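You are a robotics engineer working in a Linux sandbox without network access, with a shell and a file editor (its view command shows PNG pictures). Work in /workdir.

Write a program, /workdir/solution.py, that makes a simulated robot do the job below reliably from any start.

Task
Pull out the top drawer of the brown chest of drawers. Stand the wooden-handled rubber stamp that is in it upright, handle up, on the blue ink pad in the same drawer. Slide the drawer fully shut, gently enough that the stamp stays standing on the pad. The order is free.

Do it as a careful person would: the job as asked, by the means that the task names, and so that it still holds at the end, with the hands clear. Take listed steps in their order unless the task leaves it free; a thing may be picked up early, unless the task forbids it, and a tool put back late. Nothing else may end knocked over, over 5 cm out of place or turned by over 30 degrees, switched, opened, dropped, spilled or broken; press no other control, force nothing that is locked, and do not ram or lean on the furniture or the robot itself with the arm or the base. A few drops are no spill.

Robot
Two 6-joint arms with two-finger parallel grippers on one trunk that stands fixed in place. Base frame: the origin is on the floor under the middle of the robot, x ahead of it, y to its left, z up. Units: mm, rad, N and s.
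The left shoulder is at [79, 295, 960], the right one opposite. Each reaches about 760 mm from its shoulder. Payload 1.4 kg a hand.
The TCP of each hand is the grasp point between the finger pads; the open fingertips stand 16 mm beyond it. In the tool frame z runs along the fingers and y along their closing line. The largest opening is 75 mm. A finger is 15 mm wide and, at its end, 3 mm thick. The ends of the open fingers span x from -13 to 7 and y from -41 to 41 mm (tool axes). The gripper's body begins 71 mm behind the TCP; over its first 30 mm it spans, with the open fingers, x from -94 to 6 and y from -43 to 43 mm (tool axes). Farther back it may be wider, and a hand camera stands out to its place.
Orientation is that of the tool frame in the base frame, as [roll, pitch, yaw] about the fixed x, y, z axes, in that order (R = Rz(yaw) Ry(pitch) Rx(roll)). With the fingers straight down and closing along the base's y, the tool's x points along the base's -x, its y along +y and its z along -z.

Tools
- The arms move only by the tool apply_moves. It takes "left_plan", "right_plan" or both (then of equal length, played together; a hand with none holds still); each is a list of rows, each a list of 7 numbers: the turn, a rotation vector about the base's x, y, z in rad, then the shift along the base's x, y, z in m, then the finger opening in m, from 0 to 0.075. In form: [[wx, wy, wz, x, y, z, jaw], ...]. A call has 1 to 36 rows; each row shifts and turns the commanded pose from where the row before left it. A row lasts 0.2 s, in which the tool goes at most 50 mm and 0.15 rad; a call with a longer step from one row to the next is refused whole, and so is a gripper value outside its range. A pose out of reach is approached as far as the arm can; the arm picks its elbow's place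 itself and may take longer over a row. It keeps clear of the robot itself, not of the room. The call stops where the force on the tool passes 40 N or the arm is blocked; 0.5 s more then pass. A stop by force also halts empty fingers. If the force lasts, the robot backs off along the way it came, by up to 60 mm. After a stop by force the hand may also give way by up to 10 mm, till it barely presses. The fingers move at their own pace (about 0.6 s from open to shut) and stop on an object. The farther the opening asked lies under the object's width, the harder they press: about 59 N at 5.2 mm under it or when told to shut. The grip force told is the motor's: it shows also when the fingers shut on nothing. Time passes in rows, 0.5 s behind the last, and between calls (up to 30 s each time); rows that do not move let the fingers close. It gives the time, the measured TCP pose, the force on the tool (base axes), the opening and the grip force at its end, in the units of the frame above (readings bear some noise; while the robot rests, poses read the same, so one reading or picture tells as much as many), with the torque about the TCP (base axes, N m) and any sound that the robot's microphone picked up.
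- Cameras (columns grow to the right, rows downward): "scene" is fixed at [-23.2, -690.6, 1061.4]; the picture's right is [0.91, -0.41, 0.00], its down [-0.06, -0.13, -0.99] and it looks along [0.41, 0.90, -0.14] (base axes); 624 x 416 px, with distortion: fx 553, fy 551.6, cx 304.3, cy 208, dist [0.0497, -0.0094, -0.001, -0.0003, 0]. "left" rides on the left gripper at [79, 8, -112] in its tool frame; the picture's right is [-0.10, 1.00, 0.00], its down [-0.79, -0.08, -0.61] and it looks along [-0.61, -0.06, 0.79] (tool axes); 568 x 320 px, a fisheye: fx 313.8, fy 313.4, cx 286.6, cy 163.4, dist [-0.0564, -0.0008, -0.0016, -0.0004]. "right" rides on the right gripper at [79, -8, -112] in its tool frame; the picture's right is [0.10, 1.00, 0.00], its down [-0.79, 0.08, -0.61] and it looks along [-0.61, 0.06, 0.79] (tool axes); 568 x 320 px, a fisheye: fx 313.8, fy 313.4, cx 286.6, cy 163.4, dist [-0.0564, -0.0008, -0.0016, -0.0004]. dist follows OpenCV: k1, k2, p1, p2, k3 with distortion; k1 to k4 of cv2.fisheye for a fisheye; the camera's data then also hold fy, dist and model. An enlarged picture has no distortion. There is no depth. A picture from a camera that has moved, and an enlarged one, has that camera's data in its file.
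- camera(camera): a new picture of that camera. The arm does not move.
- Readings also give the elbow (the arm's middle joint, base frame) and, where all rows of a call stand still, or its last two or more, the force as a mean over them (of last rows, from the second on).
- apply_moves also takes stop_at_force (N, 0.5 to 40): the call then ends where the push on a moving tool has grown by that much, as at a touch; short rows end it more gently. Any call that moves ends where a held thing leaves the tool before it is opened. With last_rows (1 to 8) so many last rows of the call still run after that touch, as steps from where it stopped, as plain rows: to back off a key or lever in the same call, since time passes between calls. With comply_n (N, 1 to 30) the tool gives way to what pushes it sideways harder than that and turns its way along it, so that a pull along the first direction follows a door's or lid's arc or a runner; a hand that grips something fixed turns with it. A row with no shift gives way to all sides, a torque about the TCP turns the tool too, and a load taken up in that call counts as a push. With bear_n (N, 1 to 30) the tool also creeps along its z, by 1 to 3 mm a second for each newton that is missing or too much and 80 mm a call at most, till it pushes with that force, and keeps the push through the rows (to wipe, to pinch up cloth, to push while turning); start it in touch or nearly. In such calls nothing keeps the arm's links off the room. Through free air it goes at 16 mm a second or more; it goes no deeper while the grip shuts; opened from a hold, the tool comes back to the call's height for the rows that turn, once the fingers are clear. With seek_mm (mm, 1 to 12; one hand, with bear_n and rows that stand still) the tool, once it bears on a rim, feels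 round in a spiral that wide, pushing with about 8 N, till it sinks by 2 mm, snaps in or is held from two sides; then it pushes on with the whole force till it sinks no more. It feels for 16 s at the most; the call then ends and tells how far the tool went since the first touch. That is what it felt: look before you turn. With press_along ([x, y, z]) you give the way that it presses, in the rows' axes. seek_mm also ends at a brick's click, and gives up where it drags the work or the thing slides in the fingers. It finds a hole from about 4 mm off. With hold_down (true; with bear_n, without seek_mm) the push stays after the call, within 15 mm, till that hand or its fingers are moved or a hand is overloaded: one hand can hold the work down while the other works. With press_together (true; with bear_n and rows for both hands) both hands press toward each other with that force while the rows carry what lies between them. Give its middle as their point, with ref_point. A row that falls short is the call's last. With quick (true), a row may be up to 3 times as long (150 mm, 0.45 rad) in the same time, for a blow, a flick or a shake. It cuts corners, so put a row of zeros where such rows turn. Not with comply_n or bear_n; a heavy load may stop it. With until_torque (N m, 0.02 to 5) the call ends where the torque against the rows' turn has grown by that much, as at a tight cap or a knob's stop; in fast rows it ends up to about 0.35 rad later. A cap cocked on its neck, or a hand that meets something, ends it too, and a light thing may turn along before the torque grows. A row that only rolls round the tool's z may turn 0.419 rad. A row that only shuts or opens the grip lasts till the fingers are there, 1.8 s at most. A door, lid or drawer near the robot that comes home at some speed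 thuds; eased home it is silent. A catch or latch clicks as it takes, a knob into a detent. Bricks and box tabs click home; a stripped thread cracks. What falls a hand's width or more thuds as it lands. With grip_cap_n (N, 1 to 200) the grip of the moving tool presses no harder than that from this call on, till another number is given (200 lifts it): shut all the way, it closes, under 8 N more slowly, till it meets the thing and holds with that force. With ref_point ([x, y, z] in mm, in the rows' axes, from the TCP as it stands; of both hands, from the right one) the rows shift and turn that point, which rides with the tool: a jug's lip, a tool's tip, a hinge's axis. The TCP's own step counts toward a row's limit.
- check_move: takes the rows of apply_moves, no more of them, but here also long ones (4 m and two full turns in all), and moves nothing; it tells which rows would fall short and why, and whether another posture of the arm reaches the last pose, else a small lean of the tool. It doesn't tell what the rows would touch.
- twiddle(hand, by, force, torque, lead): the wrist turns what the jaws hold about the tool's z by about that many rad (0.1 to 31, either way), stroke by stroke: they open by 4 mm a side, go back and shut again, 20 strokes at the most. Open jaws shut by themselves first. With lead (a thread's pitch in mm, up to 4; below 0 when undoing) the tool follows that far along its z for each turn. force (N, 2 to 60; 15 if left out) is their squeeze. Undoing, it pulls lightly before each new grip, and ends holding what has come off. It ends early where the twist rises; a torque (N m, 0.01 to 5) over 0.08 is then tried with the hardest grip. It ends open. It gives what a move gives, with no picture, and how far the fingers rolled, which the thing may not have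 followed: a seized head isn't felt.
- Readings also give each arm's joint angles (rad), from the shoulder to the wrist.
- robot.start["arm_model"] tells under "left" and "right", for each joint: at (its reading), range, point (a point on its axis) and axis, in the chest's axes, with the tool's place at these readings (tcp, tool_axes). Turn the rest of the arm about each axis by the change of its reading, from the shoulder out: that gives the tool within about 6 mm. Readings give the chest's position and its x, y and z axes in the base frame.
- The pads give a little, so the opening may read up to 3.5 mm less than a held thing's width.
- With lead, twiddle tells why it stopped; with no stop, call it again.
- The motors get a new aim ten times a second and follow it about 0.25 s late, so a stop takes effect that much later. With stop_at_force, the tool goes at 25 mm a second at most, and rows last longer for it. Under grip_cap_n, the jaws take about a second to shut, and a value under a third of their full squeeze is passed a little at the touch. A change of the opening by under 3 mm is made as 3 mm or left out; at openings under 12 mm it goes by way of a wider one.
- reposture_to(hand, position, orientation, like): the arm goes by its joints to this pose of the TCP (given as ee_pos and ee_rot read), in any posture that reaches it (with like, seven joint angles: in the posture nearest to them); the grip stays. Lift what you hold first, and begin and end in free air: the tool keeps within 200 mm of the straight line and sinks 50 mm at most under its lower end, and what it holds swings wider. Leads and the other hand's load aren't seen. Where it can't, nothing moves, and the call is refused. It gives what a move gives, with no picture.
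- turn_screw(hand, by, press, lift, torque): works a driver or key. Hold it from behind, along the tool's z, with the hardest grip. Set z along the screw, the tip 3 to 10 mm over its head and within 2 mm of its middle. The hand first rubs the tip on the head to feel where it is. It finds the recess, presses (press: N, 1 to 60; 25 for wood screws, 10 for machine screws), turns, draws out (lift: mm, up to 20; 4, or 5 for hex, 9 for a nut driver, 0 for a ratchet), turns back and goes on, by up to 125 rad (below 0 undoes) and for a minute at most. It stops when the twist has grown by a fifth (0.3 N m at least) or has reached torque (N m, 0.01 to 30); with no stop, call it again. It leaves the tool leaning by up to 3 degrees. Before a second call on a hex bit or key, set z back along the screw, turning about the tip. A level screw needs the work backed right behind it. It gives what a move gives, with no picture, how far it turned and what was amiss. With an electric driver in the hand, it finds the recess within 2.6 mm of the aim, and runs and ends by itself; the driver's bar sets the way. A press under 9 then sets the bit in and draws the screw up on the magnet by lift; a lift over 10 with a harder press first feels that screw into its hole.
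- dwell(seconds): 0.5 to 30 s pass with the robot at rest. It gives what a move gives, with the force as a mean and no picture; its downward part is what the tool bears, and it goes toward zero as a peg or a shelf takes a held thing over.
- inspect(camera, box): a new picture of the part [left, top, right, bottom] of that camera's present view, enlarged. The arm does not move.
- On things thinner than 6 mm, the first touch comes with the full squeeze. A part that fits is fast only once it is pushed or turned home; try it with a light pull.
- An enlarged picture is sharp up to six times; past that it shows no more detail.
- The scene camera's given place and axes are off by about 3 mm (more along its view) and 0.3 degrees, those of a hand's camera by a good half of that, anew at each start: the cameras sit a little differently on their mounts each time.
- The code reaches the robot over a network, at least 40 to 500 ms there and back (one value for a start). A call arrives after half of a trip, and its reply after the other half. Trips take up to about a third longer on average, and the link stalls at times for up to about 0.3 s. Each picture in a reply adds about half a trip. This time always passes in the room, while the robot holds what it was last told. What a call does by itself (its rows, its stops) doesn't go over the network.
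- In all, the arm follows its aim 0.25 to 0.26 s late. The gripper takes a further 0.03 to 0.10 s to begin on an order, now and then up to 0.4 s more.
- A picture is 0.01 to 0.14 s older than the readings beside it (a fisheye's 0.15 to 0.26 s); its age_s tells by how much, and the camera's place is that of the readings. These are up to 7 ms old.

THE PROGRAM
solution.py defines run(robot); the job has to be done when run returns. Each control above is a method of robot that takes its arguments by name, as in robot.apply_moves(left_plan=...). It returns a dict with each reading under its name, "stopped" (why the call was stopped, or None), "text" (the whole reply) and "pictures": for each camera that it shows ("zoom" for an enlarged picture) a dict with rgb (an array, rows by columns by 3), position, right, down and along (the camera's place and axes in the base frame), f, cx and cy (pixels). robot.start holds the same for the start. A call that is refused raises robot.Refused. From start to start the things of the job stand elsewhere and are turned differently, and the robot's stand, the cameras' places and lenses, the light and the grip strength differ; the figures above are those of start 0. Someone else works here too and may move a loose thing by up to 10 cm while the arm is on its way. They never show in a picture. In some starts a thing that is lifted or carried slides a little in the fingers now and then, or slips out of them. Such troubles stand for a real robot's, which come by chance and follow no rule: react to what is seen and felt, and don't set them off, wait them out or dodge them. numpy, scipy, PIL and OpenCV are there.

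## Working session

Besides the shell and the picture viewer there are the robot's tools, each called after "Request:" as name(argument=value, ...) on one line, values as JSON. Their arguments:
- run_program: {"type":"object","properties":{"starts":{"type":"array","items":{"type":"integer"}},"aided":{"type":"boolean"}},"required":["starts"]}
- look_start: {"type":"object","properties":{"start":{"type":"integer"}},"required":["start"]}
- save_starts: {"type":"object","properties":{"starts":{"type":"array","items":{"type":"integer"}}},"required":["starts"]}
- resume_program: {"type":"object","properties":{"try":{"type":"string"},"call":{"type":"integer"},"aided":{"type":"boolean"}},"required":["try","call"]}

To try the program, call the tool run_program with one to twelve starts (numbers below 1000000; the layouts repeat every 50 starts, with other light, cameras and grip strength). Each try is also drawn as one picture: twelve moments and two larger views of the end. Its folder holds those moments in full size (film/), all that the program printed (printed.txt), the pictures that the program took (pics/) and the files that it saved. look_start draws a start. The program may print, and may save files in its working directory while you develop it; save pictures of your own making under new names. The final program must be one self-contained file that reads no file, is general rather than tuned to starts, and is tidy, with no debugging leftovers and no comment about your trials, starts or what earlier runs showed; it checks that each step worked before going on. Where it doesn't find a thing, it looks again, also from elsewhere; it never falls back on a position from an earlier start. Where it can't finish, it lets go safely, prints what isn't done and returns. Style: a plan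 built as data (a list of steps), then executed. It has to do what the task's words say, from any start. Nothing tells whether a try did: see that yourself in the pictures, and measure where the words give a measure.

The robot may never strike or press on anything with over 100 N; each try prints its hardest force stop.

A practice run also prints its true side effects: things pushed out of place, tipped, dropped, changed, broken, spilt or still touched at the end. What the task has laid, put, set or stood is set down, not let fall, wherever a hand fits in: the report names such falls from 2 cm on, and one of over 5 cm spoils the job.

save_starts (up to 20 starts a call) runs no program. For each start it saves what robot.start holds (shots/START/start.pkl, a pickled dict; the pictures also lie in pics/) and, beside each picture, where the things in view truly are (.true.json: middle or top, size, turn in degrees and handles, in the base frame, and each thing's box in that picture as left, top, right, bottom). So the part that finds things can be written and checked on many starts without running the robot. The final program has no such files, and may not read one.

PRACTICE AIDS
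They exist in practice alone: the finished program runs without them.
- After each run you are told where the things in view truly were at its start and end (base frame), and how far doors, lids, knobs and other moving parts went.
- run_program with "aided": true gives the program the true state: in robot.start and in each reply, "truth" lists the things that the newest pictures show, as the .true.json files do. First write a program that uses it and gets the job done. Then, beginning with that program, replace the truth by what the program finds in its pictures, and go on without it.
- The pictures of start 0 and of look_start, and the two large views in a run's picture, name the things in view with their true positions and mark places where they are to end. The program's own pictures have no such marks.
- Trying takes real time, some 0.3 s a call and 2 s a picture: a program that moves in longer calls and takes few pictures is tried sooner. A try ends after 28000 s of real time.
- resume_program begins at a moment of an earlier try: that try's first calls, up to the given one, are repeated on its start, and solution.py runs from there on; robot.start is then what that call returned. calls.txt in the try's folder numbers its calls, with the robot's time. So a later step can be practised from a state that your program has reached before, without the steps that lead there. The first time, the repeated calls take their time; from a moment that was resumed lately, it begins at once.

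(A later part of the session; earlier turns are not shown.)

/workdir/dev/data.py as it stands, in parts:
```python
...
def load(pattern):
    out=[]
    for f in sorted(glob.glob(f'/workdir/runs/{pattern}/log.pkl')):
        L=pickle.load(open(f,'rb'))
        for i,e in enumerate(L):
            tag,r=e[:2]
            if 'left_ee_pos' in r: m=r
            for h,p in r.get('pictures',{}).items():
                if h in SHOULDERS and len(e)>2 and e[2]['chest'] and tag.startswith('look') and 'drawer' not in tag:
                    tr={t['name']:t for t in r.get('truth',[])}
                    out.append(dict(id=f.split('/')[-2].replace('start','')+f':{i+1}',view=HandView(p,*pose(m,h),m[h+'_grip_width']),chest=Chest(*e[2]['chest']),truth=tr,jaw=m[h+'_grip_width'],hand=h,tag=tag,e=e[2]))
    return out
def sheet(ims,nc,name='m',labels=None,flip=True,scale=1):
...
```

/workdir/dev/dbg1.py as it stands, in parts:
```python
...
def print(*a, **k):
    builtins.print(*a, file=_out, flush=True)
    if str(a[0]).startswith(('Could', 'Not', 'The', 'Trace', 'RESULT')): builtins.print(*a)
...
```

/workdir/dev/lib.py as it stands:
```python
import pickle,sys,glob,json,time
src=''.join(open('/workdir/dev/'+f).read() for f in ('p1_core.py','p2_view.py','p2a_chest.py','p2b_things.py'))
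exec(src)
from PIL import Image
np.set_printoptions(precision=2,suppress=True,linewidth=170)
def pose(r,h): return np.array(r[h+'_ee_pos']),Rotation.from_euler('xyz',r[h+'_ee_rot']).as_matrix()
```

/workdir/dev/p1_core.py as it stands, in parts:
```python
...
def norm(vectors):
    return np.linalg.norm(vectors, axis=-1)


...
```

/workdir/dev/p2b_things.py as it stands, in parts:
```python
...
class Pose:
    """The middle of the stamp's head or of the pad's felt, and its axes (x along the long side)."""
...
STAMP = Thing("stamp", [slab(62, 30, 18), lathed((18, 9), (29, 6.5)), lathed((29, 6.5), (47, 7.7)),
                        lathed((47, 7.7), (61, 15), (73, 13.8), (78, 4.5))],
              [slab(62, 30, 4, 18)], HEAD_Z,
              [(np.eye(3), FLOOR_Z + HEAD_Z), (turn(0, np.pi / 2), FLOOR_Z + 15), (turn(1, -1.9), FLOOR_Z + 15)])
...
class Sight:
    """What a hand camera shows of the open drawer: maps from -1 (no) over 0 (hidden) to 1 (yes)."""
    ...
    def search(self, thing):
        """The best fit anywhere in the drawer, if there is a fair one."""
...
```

```bash
cd /workdir; ls runs/020_start24 runs/020_start24/film runs/020_start24/pics | head -60; cat runs/020_start24/calls.txt | cut -c1-200; for s in 4 5 18; do echo == $s; grep -v 'trace/park' runs/020_start$s/out.txt | cut -c1-200 | head -70; done
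```

```text
runs/020_start24:
calls.txt
film
film.png
log.pkl
out.txt
pics
printed.txt
solution.py

runs/020_start24/film:
00_0s.png
01_0s.png
02_8s.png
03_8s.png
04_8s.png
05_8s.png
06_18s.png
07_18s.png
08_28s.png
09_28s.png
10_28s.png
11_28s.png

runs/020_start24/pics:
000_left.json
000_left.png
000_right.json
000_right.png
000_scene.json
000_scene.png
004_scene.json
004_scene.png
005_left.json
005_left.png
006_right.json
006_right.png
1 4.5 s apply_moves
2 7.5 s apply_moves
3 7.8 s camera
4 8.6 s camera
5 9.3 s camera
6 17.6 s apply_moves
7 19.1 s apply_moves
8 20.7 s apply_moves
9 22.3 s apply_moves
10 27.8 s apply_moves
== 4
STEP find the chest of drawers
  3 camera locate_chest/action/run/run/<module> [('top ches', 0.0, '')]
  4 camera locate_chest/action/run/run/<module> [('top ches', 0.0, '')]
  5 camera locate_chest/action/run/run/<module> [('top ches', 0.0, '')]
STATE [ 602.1 -583.   -43.3    0. ] False
STEP pull out the top drawer
hold knob right [  2. 201. 829.] [ 0.7 -0.7 -0.3] 343.0
  6 t=19 r trace/travel/take_drawer n=22 at [ 701.4 -400.6  843.5] off [-1.5  1.2 -0.7] F [-5.8 -0.4  2.7] w 75.1  
  7 camera picture/knob_offset/take_drawer/move_drawer/open_drawer [('top ches', 0.0, '')]
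  8 t=22 r trace/glide/take_drawer n=9 at [ 734.9 -444.4  838.1] off [1.3 1.9 3.7] F [-2.2  0.8  1.2] w 75.1  
  9 t=24 r settle/take_drawer/move_drawer n=2 at [ 734.2 -444.8  835.7] off [0.6 1.5 1.3] F [-9.5  1.4  3.2] w 75.1  
  10 t=25 r grip/take_drawer/move_drawer n=2 at [ 733.2 -447.8  835.6] off [-0.4 -1.5  1.2] F [-1.3  1.5  2.3] w 33.8  
  11 t=29 r slide/move_drawer/open_drawer n=13 at [ 704.5 -412.8  835.7] off [-29.1  33.5   1.3] F [21.8 -6.4 -0.4] w 33.8  
  12 t=31 r slide/move_drawer/open_drawer n=9 at [ 672.4 -381.6  834.5] off [-61.2  64.7   0.1] F [15.  -7.3 -0.1] w 33.8  
  13 t=34 r slide/move_drawer/open_drawer n=9 at [ 638.4 -348.1  834.1] off [-95.2  98.2  -0.3] F [13.  -7.7 -0.5] w 33.8  
  14 t=36 r slide/move_drawer/open_drawer n=9 at [ 603.8 -314.2  834.4] off [-129.8  132.1    0. ] F [12.4 -7.8  0. ] w 33.8  
  15 t=39 r slide/move_drawer/open_drawer n=9 at [ 567.5 -279.4  834.7] off [-166.1  166.9    0.3] F [13.  -7.8  0.4] w 33.8  
  16 t=41 r slide/move_drawer/open_drawer n=9 at [ 531.5 -244.1  835.3] off [-202.1  202.2    0.9] F [ 9.8 -8.9  0.7] w 33.8  
  17 t=43 r slide/move_drawer/open_drawer n=6 at [ 498.1 -211.3  836.7] off [-235.5  235.     2.3] F [11.5 -6.7  0.6] w 33.8  
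  18 t=45 r slide/ease_out/move_drawer n=3 at [ 496.4 -209.2  836.6] off [-237.2  237.1    2.2] F [13.8 -5.5 -0.2] w 33.8  
  19 t=46 r slide/ease_out/move_drawer n=3 at [ 494.6 -206.7  836.5] off [-239.   239.6    2.1] F [11.2 -7.9 -0.7] w 33.8  
  20 t=48 r slide/ease_out/move_drawer n=3 at [ 491.  -203.3  836.9] off [-242.6  243.     2.5] F [13.3 -6.9  0.8] w 33.8  
  21 t=49 r slide/ease_out/move_drawer n=3 at [ 488.5 -200.5  837. ] off [-245.1  245.8    2.6] F [15.6 -9.3  0.1] w 33.8  
  22 t=50 r slide/ease_out/move_drawer n=3 at [ 488.3 -200.   837. ] off [-245.3  246.3    2.6] F [ 18.5 -11.2  -0.9] w 33.8  
  23 t=52 r slide/ease_out/move_drawer n=3 at [ 488.2 -199.2  837. ] off [-245.4  247.1    2.6] F [ 19.4 -13.4   0.1] w 33.8  
  24 t=53 r slide/ease_out/move_drawer n=3 at [ 488.1 -198.8  836.9] off [-245.5  247.5    2.5] F [ 20.7 -12.7   0.9] w 33.8  
  25 t=55 r relax/move_drawer/open_drawer n=6 at [ 488.7 -204.9  838.1] off [-244.9  241.4    3.7] F [ 0.2 -1.7 -1.1] w 33.8  
  26 t=56 r grip/release/move_drawer n=2 at [ 488.9 -203.7  837.6] off [ 0.2  1.2 -0.5] F [ 0.6 -0.6 -0.9] w 74.7  
  27 t=59 r trace/glide/release n=7 at [ 449.1 -168.7  851.7] off [-0.6 -0.2 -1.5] F [ 0.4 -0.8 -1.4] w 74.7  
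STATE [ 602.1 -583.   -43.3  343. ] False
STEP find the stamp and the ink pad
  28 t=65 r trace/travel/face n=26 at [ 278.8 -519.8 1022.1] off [0.  0.6 1.2] F [ 1.7 -0.6 -0.5] w 74.7  
  29 camera picture/look/survey/action/run [('top ches', 343.0, ''), ('size sta', [484.0, -459.0, 808.0], 0), ('ink pad', [723.0, -459.0, 777.0], 0)]
  30 t=70 r trace/travel/face n=9 at [ 249.7 -660.   952.2] off [ 2.3 -2.5  0.6] F [-1.7  5.  -1.3] w 74.7  
  31 camera picture/look/survey/action/run [('top ches', 343.0, ''), ('size sta', [484.0, -459.0, 808.0], 0), ('ink pad', [723.0, -459.0, 777.0], 0)]
  32 t=78 r trace/travel/face n=19 at [ 615.  -387.7  860.7] off [2.  1.2 2.9] F [-3.9  0.2 -0.4] w 74.7  
  33 camera picture/look/look_closely/survey/action [('top ches', 343.0, ''), ('size sta', [484.0, -459.0, 808.0], 0), ('ink pad', [723.0, -459.0, 777.0], 0)]
close ink pad {'ink pad': np.float64(0.9)}
  34 t=82 r trace/travel/face n=10 at [ 429.2 -454.4  889. ] off [-2.1  2.  -0.6] F [ 9.  -5.9  0.9] w 74.7  
  35 camera picture/look/look_closely/survey/action [('top ches', 343.0, ''), ('size sta', [485.0, -460.0, 808.0], 0), ('ink pad', [723.0, -459.0, 777.0], 0)]
close stamp {'stamp': np.float64(0.91), 'ink pad': np.float64(0.87)}
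STATE [ 602.1 -583.   -43.3  343. ] (array([-178. ,    9.1,  835. ]), 66) (array([-39.5, 214.5, 782.5]), -33) [ -98.5 -267.7  805. ]
STEP pick up the stamp
move right pad_goals merit -9 room 21 z [ 0.6  0.6 -0.5] [ 0.6 -0.6 -0.5] [-39.5 214.5 848.5] 10
  36 t=90 r trace/travel/take_stamp n=23 at [ 443.6 -488.9  858.5] off [-0.8  0.4 -1.4] F [ 2.8 -4.  -1.4] w 65.7  
  37 camera picture/look/see_stamp/take_stamp/action [('top ches', 343.0, ''), ('size sta', [485.0, -460.0, 808.0], 0), ('ink pad', [723.0, -459.0, 777.0], 0)]
see_stamp 0.87 0.74 [  6.2  -0.8 -11. ]
  38 t=92 r trace/glide/take_stamp n=5 at [ 459.3 -480.6  843.7] off [-0.4  0.2  2.3] F [ 0.4 -0.1  1.7] w 65.7  
  39 t=94 r trace/glide/take_stamp n=7 at [ 484.1 -456.2  824.4] off [ 0.1 -0.1  3. ] F [-0.2 -0.5  1.8] w 65.7  
  40 t=96 r settle/take_stamp/action n=2 at [ 482.7 -455.4  819.6] off [-1.3  0.7 -1.8] F [-3.6  2.8  1.8] w 65.7  
  41 t=97 r settle/take_stamp/action n=2 at [ 484.7 -455.8  820.4] off [ 0.7  0.3 -1. ] F [-3.5  1.8  1.5] w 65.7  
  42 camera picture/look/see_stamp/take_stamp/action [('top ches', 343.0, ''), ('size sta', [485.0, -460.0, 808.0], 0), ('ink pad', [723.0, -459.0, 777.0], 0)]
see_stamp 0.01 0.61 [5.4 4.8 2.7]
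Could not pick up the stamp: the stamp is not where it was.
  43 t=99 r relax/let_go/run n=1 at [ 485.  -456.3  821.3] off [ 1.  -0.2 -0.1] F [ 0.1 -0.5 -0.6] w 65.7  
  44 t=100 r grip/release/let_go n=2 at [ 485.  -456.2  821.3] off [0.  0.1 0. ] F [-0.1 -0.2 -0.6] w 65.7  
  45 t=102 r trace/glide/release n=7 at [ 452.  -488.9  848. ] off [ 0.2  1.3 -1. ] F [ 0.2  0.  -2. ] w 65.7  
STEP find the stamp and the ink pad
  46 t=106 r trace/travel/face n=16 at [ 270.2 -642.6  987.8] off [-0.9  1.4 -1.6] F [ 0.2  1.1 -2.1] w 74.7  
  47 camera picture/look/survey/action/run [('top ches', 343.0, ''), ('size sta', [485.0, -460.0, 808.0], 0), ('ink pad', [723.0, -459.0, 777.0], 0)]
  48 t=117 r trace/travel/face n=5 at [ 247.  -657.6  953.5] off [-0.4 -0.1  1.9] F [-1.1  2.7 -1.5] w 74.7  
  49 camera picture/look/survey/action/run [('top ches', 343.0, ''), ('size sta', [485.0, -460.0, 808.0], 0), ('ink pad', [723.0, -459.0, 777.0], 0)]
  50 t=127 r trace/travel/face n=20 at [ 647.6 -389.2  870.6] off [0.9 1.9 3. ] F [-5.6  1.  -0.6] w 74.7  
  51 camera picture/look/look_closely/survey/action [('top ches', 343.0, ''), ('ink pad', [723.0, -459.0, 777.0], 0)]
close ink pad {'ink pad': np.float64(0.89)}
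  52 t=132 r trace/travel/face n=17 at [ 435.9 -451.4  878.2] off [-1.1  1.7 -0.5] F [ 8.6 -6.6 -0.3] w 74.7  
  53 camera picture/look/look_closely/survey/action [('top ches', 343.0, ''), ('size sta', [432.0, -434.0, 784.0], 90), ('ink pad', [723.0, -459.0, 777.0], 0)]
close stamp {'stamp': np.float64(0.8), 'ink pad': np.float64(0.89)}
STATE [ 602.1 -583.   -43.3  343. ] (array([-259.3,  -23.9,  784. ]), -109) (array([-34.3, 225.9, 782.5]), -34) [ -98.8 -267.9  805. ]
STEP pick up the stamp
== 5
STEP find the chest of drawers
  3 camera locate_chest/action/run/run/<module> [('top ches', 0.0, '')]
  4 camera locate_chest/action/run/run/<module> [('top ches', 0.0, '')]
  5 camera locate_chest/action/run/run/<module> [('top ches', 0.0, '')]
STATE [ 586.5 -110.1  -46.7    0. ] False
STEP pull out the top drawer
hold knob left [  2. 201. 829.] [ 0.7 -0.7 -0.3] 216.0
  6 t=19 l trace/travel/take_drawer n=23 at [695.9  67.1 846.7] off [-2.   2.4  2.5] F [-7.1  2.1  1.6] w 75.0  
  7 t=20 l settle/take_drawer/move_drawer n=2 at [699.6  65.  845.7] off [1.7 0.3 1.5] F [-5.3  1.8  2. ] w 75.0  
  8 camera picture/knob_offset/take_drawer/move_drawer/open_drawer [('top ches', 0.0, '')]
  9 t=24 l trace/glide/take_drawer n=9 at [737.1  30.  857.5] off [1.2 2.2 6.9] F [-7.8  3.4  2.1] w 75.0  
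  10 t=24 l settle/take_drawer/move_drawer n=2 at [737.2  29.6 856.3] off [1.3 1.8 5.7] F [-2.5  2.   4.9] w 74.8  
  11 t=26 l settle/take_drawer/move_drawer n=2 at [737.7  30.2 854.7] off [1.8 2.4 4.1] F [0.5 2.6 5.5] w 74.8  
  12 t=27 l settle/take_drawer/move_drawer n=2 at [738.   30.2 852.9] off [2.1 2.4 2.3] F [-7.6  4.9  6.2] w 74.8  
  13 t=28 l grip/take_drawer/move_drawer n=2 at [740.2  32.6 851.3] off [4.3 4.8 0.7] F [0.7 2.1 4.2] w 33.5  
  14 t=32 l slide/move_drawer/open_drawer n=13 at [710.3  65.2 845.6] off [-25.6  37.4  -5. ] F [ 16.  -11.3   0.3] w 33.5  
  15 t=34 l slide/move_drawer/open_drawer n=9 at [678.5  98.6 844.6] off [-57.4  70.8  -6. ] F [ 13.1 -11.8  -0.1] w 33.5  
  16 t=36 l slide/move_drawer/open_drawer n=9 at [645.3 132.9 843.2] off [-90.6 105.1  -7.4] F [ 11.9 -10.8  -0.6] w 33.5  
  17 t=39 l slide/move_drawer/open_drawer n=9 at [612.  168.  842.2] off [-123.9  140.2   -8.4] F [ 10.  -13.8  -0.9] w 33.5  
  18 t=41 l slide/move_drawer/open_drawer n=6 at [592.5 187.7 841.8] off [-143.4  159.9   -8.8] F [ 14.1 -11.8  -1.2] w 33.5  
  19 t=43 l relax/move_drawer/open_drawer n=5 at [592.6 183.3 843.1] off [-143.3  155.5   -7.5] F [ 4.4 -1.2  0.8] w 33.5  
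  20 t=44 l grip/release/move_drawer n=2 at [592.5 183.3 842.8] off [-0.1  0.  -0.3] F [ 2.2 -1.  -2.3] w 74.8  
  21 t=46 l trace/glide/release n=7 at [555.5 220.7 857.1] off [-0.6 -0.6 -1.7] F [ 3.3 -0.2 -2.8] w 74.8  
STATE [ 586.5 -110.1  -46.7  207.9] False
STEP find the stamp and the ink pad
  23 t=54 r trace/travel/face n=9 at [ 310.3 -128.1 1021. ] off [3.5 0.4 0.2] F [1.  0.2 1.2] w 75.0  
  24 camera picture/look/survey/action/run [('top ches', 201.3, ''), ('size sta', [641.0, -259.0, 808.0], 0), ('ink pad', [726.0, -66.0, 777.0], 0)]
  25 t=62 r trace/travel/face n=12 at [ 317.4 -254.9  944.3] off [-0.4 -1.4  0.1] F [3.3 0.2 0.8] w 75.0  
  26 camera picture/look/survey/action/run [('top ches', 201.3, ''), ('size sta', [641.0, -259.0, 808.0], 0), ('ink pad', [726.0, -66.0, 777.0], 0)]
Could not find the stamp and the ink pad: no hand can look there.
STEP find the stamp and the ink pad
  27 t=64 r trace/travel/face n=2 at [ 316.5 -254.3  944.3] off [-1.3 -0.8  0.1] F [ 1.9 -0.5  1.4] w 75.0  
  28 camera picture/look/survey/action/run [('top ches', 201.3, ''), ('size sta', [641.0, -259.0, 808.0], 0), ('ink pad', [726.0, -66.0, 777.0], 0)]
  29 t=68 r trace/travel/face n=12 at [ 280.3 -153.  1019.4] off [-1.  -0.5 -1.4] F [-1.9 -2.9 -3.2] w 75.0  
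  30 camera picture/look/survey/action/run [('top ches', 201.3, ''), ('size sta', [641.0, -259.0, 808.0], 0), ('ink pad', [726.0, -66.0, 777.0], 0)]
  32 t=78 l trace/travel/face n=20 at [620.3  50.7 916.1] off [-3.1  0.5  2.6] F [-8.3  4.1 -2.2] w 74.8  
  33 camera picture/look/look_closely/survey/action [('top ches', 201.3, ''), ('size sta', [641.0, -259.0, 808.0], 0), ('ink pad', [726.0, -66.0, 777.0], 0)]
close ink pad {}
  35 t=87 r trace/travel/face n=16 at [483.5 -97.3 914. ] off [-1.9 -0.6  0.9] F [-5.1 -2.5 -0.9] w 75.0  
  36 camera picture/look/look_closely/survey/action [('top ches', 201.3, ''), ('size sta', [641.0, -259.0, 808.0], 0), ('ink pad', [726.0, -66.0, 777.0], 0)]
close stamp {'stamp': np.float64(0.56), 'ink pad': np.float64(0.33)}
  37 t=94 r trace/travel/face n=12 at [ 309.9 -235.2  951.9] off [-2.2  1.   0.4] F [2.2 0.8 0.8] w 75.0  
  38 camera picture/look/survey/action/run [('top ches', 201.3, ''), ('size sta', [641.0, -259.0, 808.0], 0), ('ink pad', [726.0, -66.0, 777.0], 0)]
  39 t=100 r trace/travel/face n=21 at [ 266.5 -222.1  958. ] off [-0.7 -0.1 -1.2] F [-3.7 -1.2 -1.4] w 75.0  
  40 camera picture/look/survey/action/run [('top ches', 201.3, ''), ('size sta', [641.0, -259.0, 808.0], 0), ('ink pad', [726.0, -66.0, 777.0], 0)]
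  41 t=106 r trace/travel/face n=14 at [463.6 -97.8 946.3] off [ 2.1 -0.6  0.1] F [-3.4 -1.3 -0.3] w 75.0  
  42 camera picture/look/look_closely/survey/action [('top ches', 201.3, ''), ('size sta', [641.0, -259.0, 808.0], 0), ('ink pad', [726.0, -66.0, 777.0], 0)]
close stamp {'stamp': np.float64(0.57), 'ink pad': np.float64(0.86)}
  43 t=112 r trace/travel/face n=9 at [ 274.7 -218.  1020.7] off [-0.9  1.5 -0.1] F [3.1 3.2 2.2] w 75.0  
  44 camera picture/look/survey/action/run [('top ches', 201.3, ''), ('size sta', [641.0, -259.0, 808.0], 0)]
  45 t=115 r trace/travel/face n=9 at [ 280.8 -129.7 1018.5] off [ 0.5 -1.  -2.3] F [-2.8 -3.9 -2.7] w 75.0  
  46 camera picture/look/survey/action/run [('top ches', 201.3, ''), ('size sta', [641.0, -259.0, 808.0], 0), ('ink pad', [726.0, -66.0, 777.0], 0)]
  47 t=121 r trace/travel/face n=6 at [ 403.2 -103.  1004.7] off [-0.8 -3.1  1.2] F [-6.9 -4.  -3.6] w 75.0  
  48 camera picture/look/look_closely/survey/action [('top ches', 201.3, ''), ('size sta', [641.0, -259.0, 808.0], 0), ('ink pad', [726.0, -66.0, 777.0], 0)]
close stamp {'stamp': np.float64(0.63)}
  49 t=129 r trace/travel/face n=14 at [ 391.9 -122.5  957.2] off [ 1.1 -0.2 -2. ] F [3.3 3.  1.7] w 75.0  
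  50 camera picture/look/survey/action/run [('top ches', 201.3, ''), ('size sta', [641.0, -259.0, 808.0], 0), ('ink pad', [726.0, -66.0, 777.0], 0)]
Could not find the stamp and the ink pad: the ink pad is nowhere in sight.
STEP find the stamp and the ink pad
  51 t=133 r trace/travel/face n=12 at [ 318.2 -253.5  945.7] off [0.4 0.  1.5] F [4.  0.  1.3] w 75.0  
  52 camera picture/look/survey/action/run [('top ches', 201.3, ''), ('size sta', [641.0, -259.0, 808.0], 0), ('ink pad', [726.0, -66.0, 777.0], 0)]
  53 t=138 r trace/travel/face n=19 at [ 267.1 -223.1  957.8] off [-0.1 -1.1 -1.4] F [-2.4 -0.7 -1.4] w 75.0  
  54 camera picture/look/survey/action/run [('top ches', 201.3, ''), ('size sta', [641.0, -259.0, 808.0], 0), ('ink pad', [726.0, -66.0, 777.0], 0)]
  55 t=145 r trace/travel/face n=12 at [ 405.3 -102.8  985.9] off [ 0.3  1.6 -1.6] F [-5.  -3.6 -2.2] w 75.0  
  56 camera picture/look/look_closely/survey/action [('top ches', 201.3, ''), ('size sta', [641.0, -259.0, 808.0], 0), ('ink pad', [726.0, -66.0, 777.0], 0)]
close stamp {'stamp': np.float64(0.58), 'ink pad': np.float64(0.75)}
  57 t=153 r trace/travel/face n=14 at [ 288.  -219.8  959.2] off [-0.8 -1.6 -0. ] F [2.8 1.5 0.3] w 75.0  
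  58 camera picture/look/survey/action/run [('top ches', 201.3, ''), ('size sta', [641.0, -259.0, 808.0], 0), ('ink pad', [726.0, -66.0, 777.0], 0)]
  59 t=158 r trace/travel/face n=17 at [ 277.9 -119.9  988.6] off [ 0.6 -0.6 -0.8] F [ 0.8 -0.7 -2.1] w 75.0  
  60 camera picture/look/survey/action/run [('top ches', 201.3, ''), ('size sta', [641.0, -259.0, 808.0], 0), ('ink pad', [726.0, -66.0, 777.0], 0)]
== 18
STEP find the chest of drawers
  3 camera locate_chest/action/run/run/<module> [('top ches', 0.0, '')]
  4 camera locate_chest/action/run/run/<module> [('top ches', 0.0, '')]
  5 camera locate_chest/action/run/run/<module> [('top ches', 0.0, '')]
STATE [593.1 -90.8 -44.4   0. ] False
STEP pull out the top drawer
hold knob left [  2. 201. 829.] [ 0.7 -0.7 -0.3] 233.0
  6 t=17 l trace/travel/take_drawer n=23 at [696.4  88.3 842.9] off [-1.  -0.1 -1.3] F [-6.5  0.4  1.4] w 75.2  
  7 camera picture/knob_offset/take_drawer/move_drawer/open_drawer [('top ches', 0.0, '')]
  8 t=20 l trace/glide/take_drawer n=9 at [733.5  48.3 823.4] off [ 0.9 -0.5  2.5] F [-8.3  2.2  1.3] w 75.2  
  9 t=22 l grip/take_drawer/move_drawer n=2 at [734.7  49.5 823.1] off [2.1 0.7 2.2] F [-7.2  3.1  2.5] w 34.4  
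  10 t=25 l slide/move_drawer/open_drawer n=13 at [704.8  86.4 821.1] off [-27.8  37.6   0.2] F [15.3 -8.2  0.1] w 34.4  
  11 t=28 l slide/move_drawer/open_drawer n=9 at [670.6 119.8 820.5] off [-62.   71.   -0.4] F [13.8 -7.7 -0.6] w 34.4  
  12 t=30 l slide/move_drawer/open_drawer n=9 at [636.1 153.6 820.6] off [-96.5 104.8  -0.3] F [14.8 -8.5 -0.4] w 34.4  
  13 t=33 l slide/move_drawer/open_drawer n=9 at [600.3 188.6 820.2] off [-132.3  139.8   -0.7] F [16.5 -5.8  0.2] w 34.4  
  14 t=35 l slide/move_drawer/open_drawer n=6 at [572.4 215.6 820.5] off [-160.2  166.8   -0.4] F [13.3 -6.7 -0.9] w 34.4  
  15 t=36 l relax/move_drawer/open_drawer n=4 at [572.8 213.8 820.8] off [-159.8  165.    -0.1] F [-0.6  0.2  0.5] w 34.4  
  16 t=38 l grip/release/move_drawer n=2 at [572.9 214.1 820.8] off [0.1 0.3 0. ] F [-1.5  0.3  0.7] w 75.2  
  17 t=40 l trace/glide/release n=7 at [533.4 250.5 832.1] off [-1.2 -0.2 -3.5] F [ 4.3  0.  -3.8] w 75.2  
STATE [593.1 -90.8 -44.4 227.6] False
STEP find the stamp and the ink pad
  19 t=47 r trace/travel/face n=5 at [ 300.  -290.6  987.7] off [-0.8 -1.8 -1.7] F [-1.1 -2.2 -0.1] w 75.2  
  20 camera picture/look/survey/action/run [('top ches', 228.6, ''), ('size sta', [558.0, -181.0, 808.0], 0), ('ink pad', [716.0, -76.0, 777.0], 0)]
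  21 t=52 r trace/travel/face n=10 at [408.6 -94.3 951. ] off [-0.2  0.6 -0.6] F [-7.5 -5.3 -2.7] w 75.2  
  22 camera picture/look/survey/action/run [('top ches', 228.6, ''), ('size sta', [558.0, -181.0, 808.0], 0), ('ink pad', [716.0, -76.0, 777.0], 0)]
  24 t=62 l trace/travel/face n=19 at [594.9  74.9 903.5] off [-1.7 -0.2 -1.8] F [-7.2  2.4 -1.5] w 75.2  
  25 camera picture/look/look_closely/survey/action [('top ches', 228.6, ''), ('size sta', [558.0, -181.0, 808.0], 0), ('ink pad', [716.0, -76.0, 777.0], 0)]
close ink pad {}
  26 t=65 l trace/travel/face n=7 at [542.7 -39.4 939. ] off [ 2.1 -2.4  2.5] F [-7.4  4.6 -2.4] w 75.2  
  27 camera picture/look/look_closely/survey/action [('top ches', 228.6, ''), ('size sta', [558.0, -181.0, 808.0], 0), ('ink pad', [716.0, -76.0, 777.0], 0)]
close stamp {'stamp': np.float64(0.86), 'ink pad': np.float64(0.82)}
STATE [593.1 -90.8 -44.4 227.6] (array([ 30.5, -86.3, 835. ]), 109) (array([ 85.4,  67.1, 782.5]), 178) [ -56.6 -245.6  805. ]
STEP pick up the stamp
Could not pick up the stamp: no hand can take the stamp to the pad.
STEP find the stamp and the ink pad
  29 t=73 r trace/travel/face n=5 at [ 299.6 -289.3  989.3] off [-1.2 -0.5 -0.1] F [-0.1 -1.3  1.8] w 75.2  
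  30 camera picture/look/survey/action/run [('top ches', 228.6, ''), ('size sta', [558.0, -181.0, 808.0], 0), ('ink pad', [716.0, -76.0, 777.0], 0)]
  31 t=78 r trace/travel/face n=10 at [407.8 -94.4 951. ] off [-1.   0.5 -0.6] F [-3.3 -2.5 -2.1] w 75.2  
  32 camera picture/look/survey/action/run [('top ches', 228.6, ''), ('size sta', [558.0, -181.0, 808.0], 0), ('ink pad', [716.0, -76.0, 777.0], 0)]
  33 t=81 r trace/travel/face n=7 at [503.3 -61.2 944.6] off [-0.6 -0.1  0.7] F [-6.5 -4.6 -2.3] w 75.2  
  34 camera picture/look/look_closely/survey/action [('top ches', 228.6, ''), ('size sta', [558.0, -181.0, 808.0], 0), ('ink pad', [716.0, -76.0, 777.0], 0)]
close ink pad {'stamp': np.float64(0.94), 'ink pad': np.float64(0.93)}
  35 t=85 r trace/travel/face n=6 at [ 466.3 -113.2  926.3] off [-0.5 -1.1 -3.4] F [8.3 6.5 1.9] w 75.2  
  36 camera picture/look/look_closely/survey/action [('top ches', 228.6, ''), ('size sta', [558.0, -181.0, 808.0], 0), ('ink pad', [716.0, -76.0, 777.0], 0)]
close stamp {'stamp': np.float64(0.9), 'ink pad': np.float64(0.91)}
STATE [593.1 -90.8 -44.4 227.6] (array([ 34.2, -89.7, 835. ]), 110) (array([ 97. ,  73.4, 782.5]), 0) [ -50.9 -248.4  805. ]
STEP pick up the stamp
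Could not pick up the stamp: no hand can take the stamp to the pad.
STEP find the stamp and the ink pad
  37 t=89 r trace/travel/face n=9 at [ 365.4 -231.8 1019.8] off [-0.8  1.  -1.1] F [5.8 1.8 2.4] w 75.2  
  38 camera picture/look/survey/action/run [('top ches', 228.6, ''), ('size sta', [558.0, -181.0, 808.0], 0), ('ink pad', [716.0, -76.0, 777.0], 0)]
  39 t=96 r trace/travel/face n=23 at [ 261.4 -220.9  958.5] off [-0.4  1.  -0.8] F [2.3 0.6 1. ] w 75.2  
  40 camera picture/look/survey/action/run [('top ches', 228.6, ''), ('size sta', [558.0, -181.0, 808.0], 0), ('ink pad', [716.0, -76.0, 777.0], 0)]
  42 t=106 l trace/travel/face n=18 at [569.2  48.4 904.4] off [-2.1  0.8  0.7] F [-5.9  2.1 -1.1] w 75.2  
  43 camera picture/look/look_closely/survey/action [('top ches', 228.6, ''), ('size sta', [558.0, -181.0, 808.0], 0), ('ink pad', [716.0, -76.0, 777.0], 0)]
close ink pad {}
  45 t=114 r trace/travel/face n=10 at [ 398.9 -160.   972.2] off [-2.8  1.  -0.4] F [-5.2 -1.8 -3.4] w 75.2  
  46 camera picture/look/look_closely/survey/action [('top ches', 228.6, ''), ('size sta', [558.0, -181.0, 808.0], 0), ('ink pad', [716.0, -76.0, 777.0], 0)]
close stamp {'stamp': np.float64(0.79), 'ink pad': np.float64(0.73)}
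  48 t=127 l trace/travel/face n=17 at [500.6  37.  992.5] off [-0.2 -1.8  1.4] F [-10.6   6.2  -4.9] w 75.2  
  49 camera picture/look/survey/action/run [('top ches', 228.6, ''), ('size sta', [558.0, -181.0, 808.0], 0), ('ink pad', [716.0, -76.0, 777.0], 0)]
  51 t=137 r trace/travel/face n=17 at [511.9 -65.2 944.6] off [-0.9 -0.4  1.4] F [-7.1 -5.  -1.3] w 75.2  
  52 camera picture/look/look_closely/survey/action [('top ches', 228.6, ''), ('size sta', [558.0, -181.0, 808.0], 0), ('ink pad', [716.0, -76.0, 777.0], 0)]
close ink pad {'stamp': np.float64(0.95), 'ink pad': np.float64(0.92)}
STATE [593.1 -90.8 -44.4 227.6] (array([ 32.2, -85.9, 835. ]), -69) (array([102.2,  77.9, 782.5]), 0) [ -61.1 -253.9  805. ]
STEP pick up the stamp
Could not pick up the stamp: no hand can take the stamp to the pad.
STEP find the stamp and the ink pad
  53 t=142 r trace/travel/face n=10 at [ 308.2 -203.2  989.2] off [ 0.6  0.8 -0.2] F [3.7 1.1 2. ] w 75.2  
  54 camera picture/look/survey/action/run [('top ches', 228.6, ''), ('size sta', [558.0, -181.0, 808.0], 0), ('ink pad', [716.0, -76.0, 777.0], 0)]
```

View /workdir/runs/020_start24/film/06_18s.png

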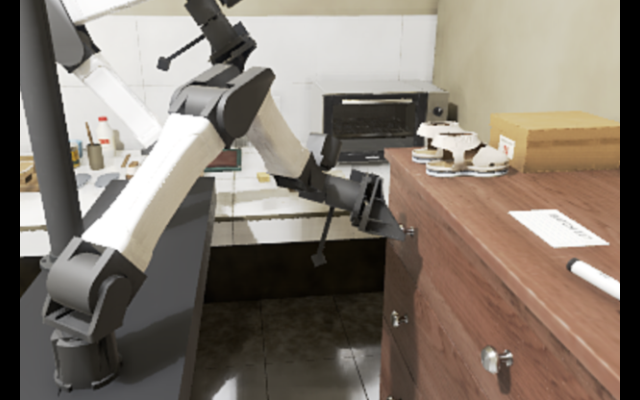

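View /workdir/runs/020_start4/film.png

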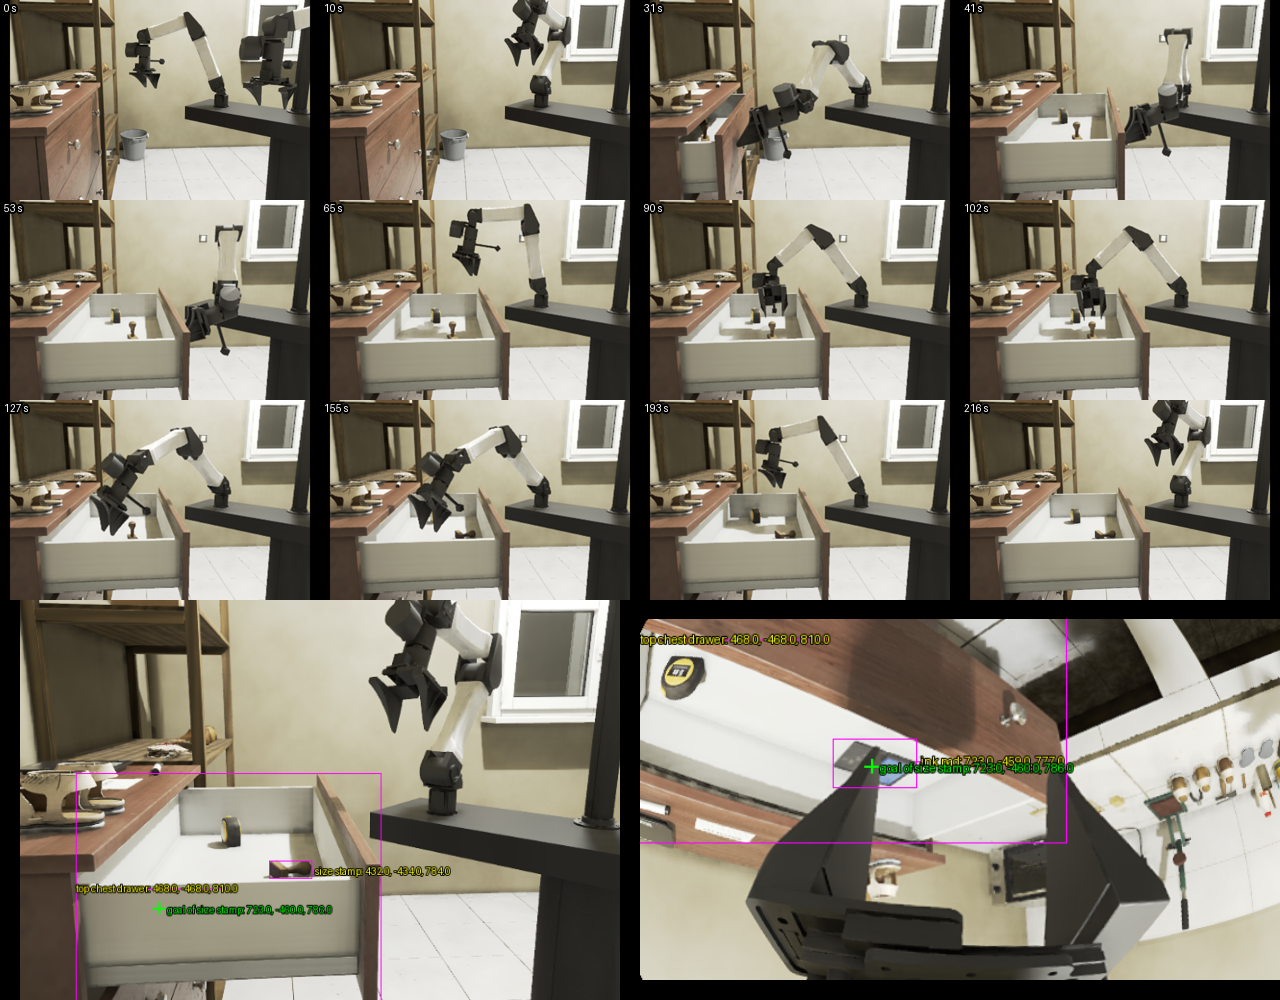

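View /workdir/runs/020_start18/film.png

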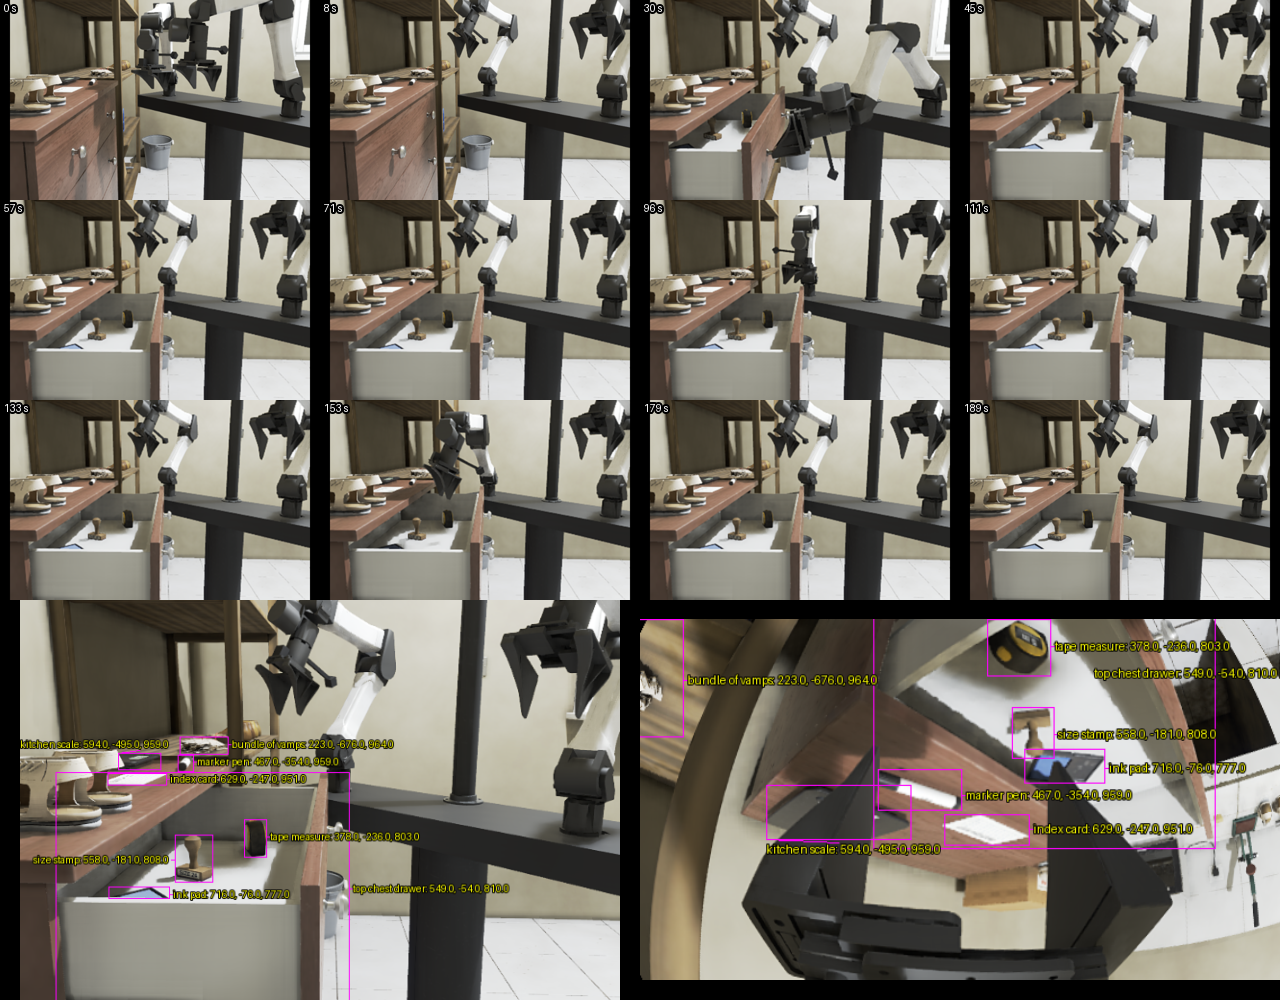

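```bash
cd /workdir/dev; cat > lay.py <<'E'
import pickle,glob,re,numpy as np,json,os
out=json.load(open('layouts2.json')) if os.path.exists('layouts2.json') else {}
done=set(out.get('done',[]))
for f in sorted(glob.glob('/workdir/runs/*/log.pkl')):
    if f in done: continue
    done.add(f)
    st=str(int(re.search(r'start(\d+)',f).group(1))%50)
    L=pickle.load(open(f,'rb')); O=None; rec=out.setdefault(st,{})
    for e in L:
        r=e[1]
        T={t['name']:t for t in r.get('truth',[])}
        if 'top chest drawer' in T and len(T['top chest drawer'].get('handles',[]))==2:
            D=T['top chest drawer']; H=np.array(D['handles']); v=H[0]-H[1]; v/=np.linalg.norm(v); u=np.array([v[1],-v[0],0]); yaw=np.degrees(np.arctan2(u[1],u[0]))
            O=H.mean(0); now=D['now']; rec.setdefault('chest',[*(O+now*u)[:2].round().tolist(),round(yaw)])
            for n in('size stamp','ink pad','tape measure'):
              if n in T and n not in rec and now>150:
                d=np.array(T[n]['centre'])-O; rec[n]=[round(d@u),round(d@v),round((T[n]['yaw']-yaw+180)%360-180),T[n]['tilt']]
out['done']=sorted(done)
for k in sorted((k for k in out if k!='done'),key=int): print(k,*out[k].values(), list(out[k]) if list(out[k])!=['chest','size stamp','ink pad','tape measure'] else '')
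json.dump(out,open('layouts2.json','w'))
E
python lay.py; python - <<'E'
import pickle
L=pickle.load(open('/workdir/runs/020_start27/log.pkl','rb'))
print(L[47][1]['text']); print(L[47][1].keys())
E
```

```text
0 [585.0, 0.0, 0] [213, 28, -155, 0] [143, -281, -70, 1] [103, -146, -48, 0] ['chest', 'ink pad', 'tape measure', 'size stamp']
1 [635.0, -50.0, 0] [89, 137, -162, 0] [257, 216, 136, 0] [144, -90, -70, 1] 
2 [635.0, 0.0, 0] [136, 10, -175, 0] [188, 178, -28, 0] [144, -219, -70, 1] 
3 [585.0, -50.0, 0] [144, -92, -70, 1] [251, 99, 52, 0] [257, 230, -11, 0] ['chest', 'tape measure', 'size stamp', 'ink pad']
4 [590.0, -590.0, -45] [175, 18, -73, 0] [344, 187, -175, 0] [267, -250, -70, 1] 
5 [590.0, -96.0, -45] [353, -80, -80, 0] [276, 117, 143, 0] [338, -250, -70, 1] 
6 [585.0, -100.0, 0] [148, -183, 84, 0] [131, 168, 13, 0] [143, -303, -70, 1] 
7 [585.0, 0.0, 0] [107, -55, 102, 0] [200, 169, -70, 0] [194, -250, -70, 1] 
8 [535.0, -50.0, 0] [166, 14, -133, 0] [229, 163, 68, 0] [143, -108, -70, 1] 
9 [635.0, 0.0, 0] [161, 68, 115, 0] [171, 249, 163, 0] [144, -129, -70, 1] 
10 [585.0, -100.0, 0] [261, -91, -105, 0] [122, 30, -174, 0] [184, -250, -70, 1] 
11 [585.0, -50.0, 0] [168, 57, 105, 0] [204, 196, -19, 0] [144, -99, -70, 1] 
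12 [635.0, 0.0, 0] [121, 80, 169, 0] [151, 212, 1, 0] [144, -149, -70, 1] 
13 [535.0, -100.0, 0] [206, -39, 158, 0] [268, -250, -70, 1] [253, 190, 75, 0] ['chest', 'size stamp', 'tape measure', 'ink pad']
14 [535.0, 0.0, 0] [233, -170, -54, 0] [204, 62, 154, 0] [315, -250, -70, 1] 
15 [635.0, -50.0, 0] [144, 23, 143, 0] [197, 227, -64, 0] [144, -138, -70, 1] 
16 [535.0, 0.0, 0] [113, 82, 42, 0] [234, 200, -92, 0] [143, -137, -70, 1] 
17 [635.0, 100.0, 0] [338, -35, 106, 0] [272, 155, -154, 0] [264, -250, -70, 1] 
18 [590.0, -96.0, -45] [266, -83, 154, 0] [303, 103, 43, 0] [177, -250, -70, 1] 
19 [585.0, -100.0, 0] [193, -66, -175, 0] [252, 179, 129, 0] [191, -250, -70, 1] 
20 [585.0, 0.0, 0] [155, -115, 154, 0] [270, 38, -110, 0] [144, -302, -70, 1] 
21 [585.0, -50.0, 0] [162, -54, 132, 0] [194, 196, -1, 0] [144, -194, -70, 1] 
22 [535.0, -100.0, 0] [104, 69, 0, 0] [251, 123, 179, 0] [143, -141, -70, 1] 
23 [635.0, -100.0, 0] [218, -86, -151, 0] [259, 228, -22, 0] [143, -159, -70, 1] 
24 [535.0, -100.0, 0] [105, -23, 68, 0] [274, 65, -12, 0] [144, -283, -70, 1] 
25 [535.0, 0.0, 0] [246, -102, -107, 0] [255, 59, 71, 0] [144, -214, -70, 1] 
26 [635.0, -50.0, 0] [90, 19, 95, 0] [199, 210, -21, 0] [143, -65, -70, 1] 
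27 [585.0, 0.0, 0] [253, -131, 88, 0] [252, 149, -152, 0] [221, -250, -70, 1] 
28 [585.0, -100.0, 0] [126, 169, 32, 0] [140, 276, -90, 0] [143, -54, -70, 1] 
29 [585.0, -50.0, 0] [217, -59, 151, 0] [191, 174, -38, 0] [235, -250, -70, 1] 
clock: 108.9
left_ee_pos: [281.9, 115.7, 895.3]
left_ee_rot: [3.069, 0.363, 1.475]
left_force: [-0.8, 1.3, 0.7]
left_mean force: [26.94, -1.9, -2.16]
left_torque: [-0.22, -1.44, 0.11]
left_grip_width: 30.1
left_grasp_force: 57.0
left_joint angles: [0.663, -0.03, 0.0, 2.19, 0.716, 1.309, -0.955]
left_elbow: [70.0, 291.9, 1223.9]
right_ee_pos: [225.9, -299.4, 1069.2]
right_ee_rot: [-3.134, 0.501, -3.136]
right_force: [-0.3, 0.2, 0.5]
right_mean force: [1.3, 2.15, -1.88]
right_torque: [-0.01, 0.0, 0.0]
right_grip_width: 75.0
right_grasp_force: 0.1
right_joint angles: [0.012, -0.607, 0.0, 1.902, 1.344, 1.581, 0.007]
right_elbow: [-70.9, -302.0, 1177.1]
left joints allow a turn about the tool's z of: [1.047, -3.142]
chest position: [-0.1, 0.2, 960.2]
chest axes: [[1.0, 0.0001, 0.0002], [-0.0001, 1.0, -0.0001], [-0.0002, 0.0001, 1.0]]
stops so far: 1
stopped in row 4 (left hand): the arm was blocked (hand on something outside); the commanded pose is now the measured one
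dict_keys(['stopped', 'text', 'clock', 'left_ee_pos', 'left_ee_rot', 'left_force', 'left_mean force', 'left_torque', 'left_grip_width', 'left_grasp_force', 'left_joint angles', 'left_elbow', 'right_ee_pos', 'right_ee_rot', 'right_force', 'right_mean force', 'right_torque', 'right_grip_width', 'right_grasp_force', 'right_joint angles', 'right_elbow', "left joints allow a turn about the tool's z of", 'chest position', 'chest axes', 'stops so far', 'stopped in row 4 (left hand)', 'truth', 'pictures'])
```

```bash
cd /workdir/dev; cat > t31.py <<'E'
from data import *
D=[d for d in load('020_start4') if 'see_stamp' in d['tag']]
ims=[]
for d in D:
    print(d['id'],d['tag'])
    st=Pose(*d['e']['stamp']); s=Sight(d['view'],d['chest'],st)
    ims+= [d['view'].rgb, ((s.maps[STAMP]+1)*127).astype(np.uint8)]
sheet(ims,2)
E
python t31.py
```

```text
Traceback (most recent call last):
  File "/workdir/dev/t31.py", line 8, in <module>
    sheet(ims,2)
    ~~~~~^^^^^^^
  File "/workdir/dev/data.py", line 15, in sheet
    h,w=ims[0].shape[:2]; h,w=int(h*scale),int(w*scale); W=np.zeros((h*((len(ims)+nc-1)//nc),w*nc,3),np.uint8)
        ~~~^^^
IndexError: list index out of range
```

```bash
cd /workdir/dev; sed -i "s/tag.startswith('look') and 'drawer' not in tag/'look' in tag.split('\/')[:2]/" data.py; python t31.py
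```

```text
020_4:37 picture/look/see_stamp/take_stamp/action
020_4:42 picture/look/see_stamp/take_stamp/action
```

View /workdir/pics/m.png

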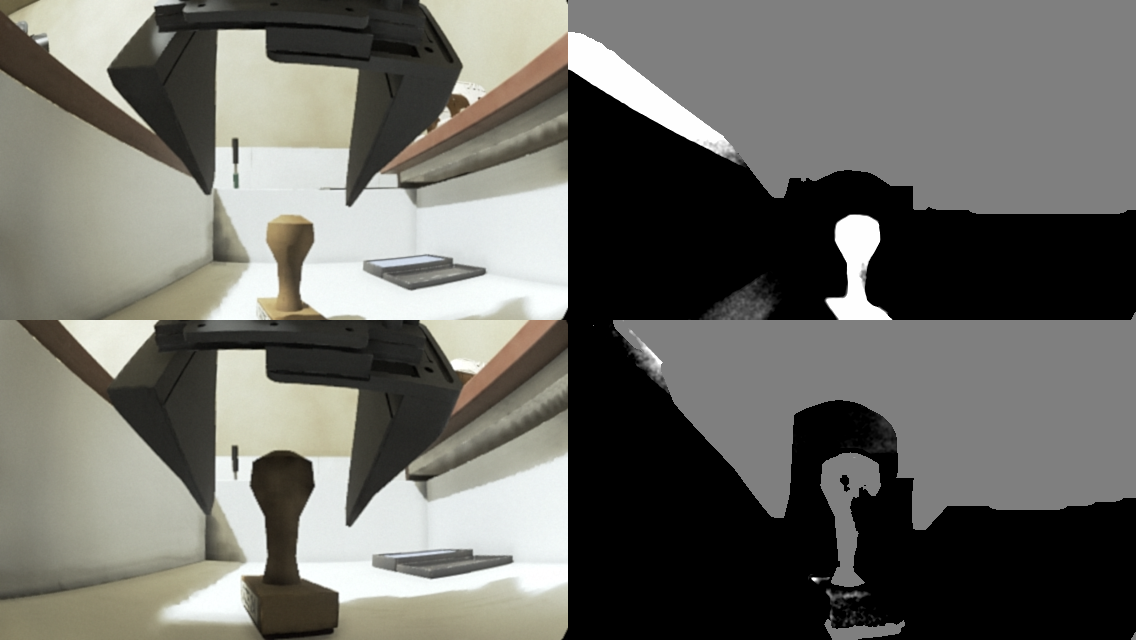

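```bash
cd /workdir/dev; cat > t32.py <<'E'
from data import *
D=[d for d in load('020_start4') if 'see_stamp' in d['tag']]
d=D[1]; v=d['view']; rgb=v.rgb[::-1,::-1]
soft=cv2.GaussianBlur(rgb.astype(np.float32),(0,0),1); logs=np.log(soft+8)
ref=np.median(logs[290:300,380:420].reshape(-1,3),0); print(np.exp(ref)-8)
for name,(r,c) in dict(head=(150,282),head2=(160,270),neck=(230,282),block=(290,290),blockside=(285,250),floorsh=(300,200),floorsh2=(280,100),wall=(150,60),wall2=(230,30),pad=(245,450),front=(60,40)).items():
    R,G,B=logs[r,c]-ref; print(name,soft[r,c].round(),'dark %.2f warm %.3f'%(-G,R-.6*G-.4*B), 'raw', np.round(np.log(soft[r,c,0]/soft[r,c,2]),2), np.round(np.log(soft[r,c,0]/soft[r,c,1]),2))
E
python t32.py
```

```text
[163.6  158.31 130.34]
head [45. 40. 29.] dark 1.25 warm 0.114 raw 0.46 0.13
head2 [52. 45. 33.] dark 1.14 warm 0.120 raw 0.45 0.14
neck [47. 40. 31.] dark 1.23 warm 0.114 raw 0.42 0.16
block [60. 52. 36.] dark 1.03 warm 0.147 raw 0.51 0.15
blockside [106. 104.  90.] dark 0.39 warm -0.035 raw 0.16 0.02
floorsh [206. 208. 197.] dark -0.26 warm -0.094 raw 0.04 -0.01
floorsh2 [144. 138. 110.] dark 0.13 warm 0.019 raw 0.27 0.04
wall [152. 152. 135.] dark 0.04 warm -0.059 raw 0.12 0.0
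wall2 [122. 121. 108.] dark 0.25 warm -0.052 raw 0.13 0.01
pad [142. 142. 135.] dark 0.10 warm -0.087 raw 0.05 -0.0
front [141. 140. 122.] dark 0.12 warm -0.043 raw 0.15 0.01
```

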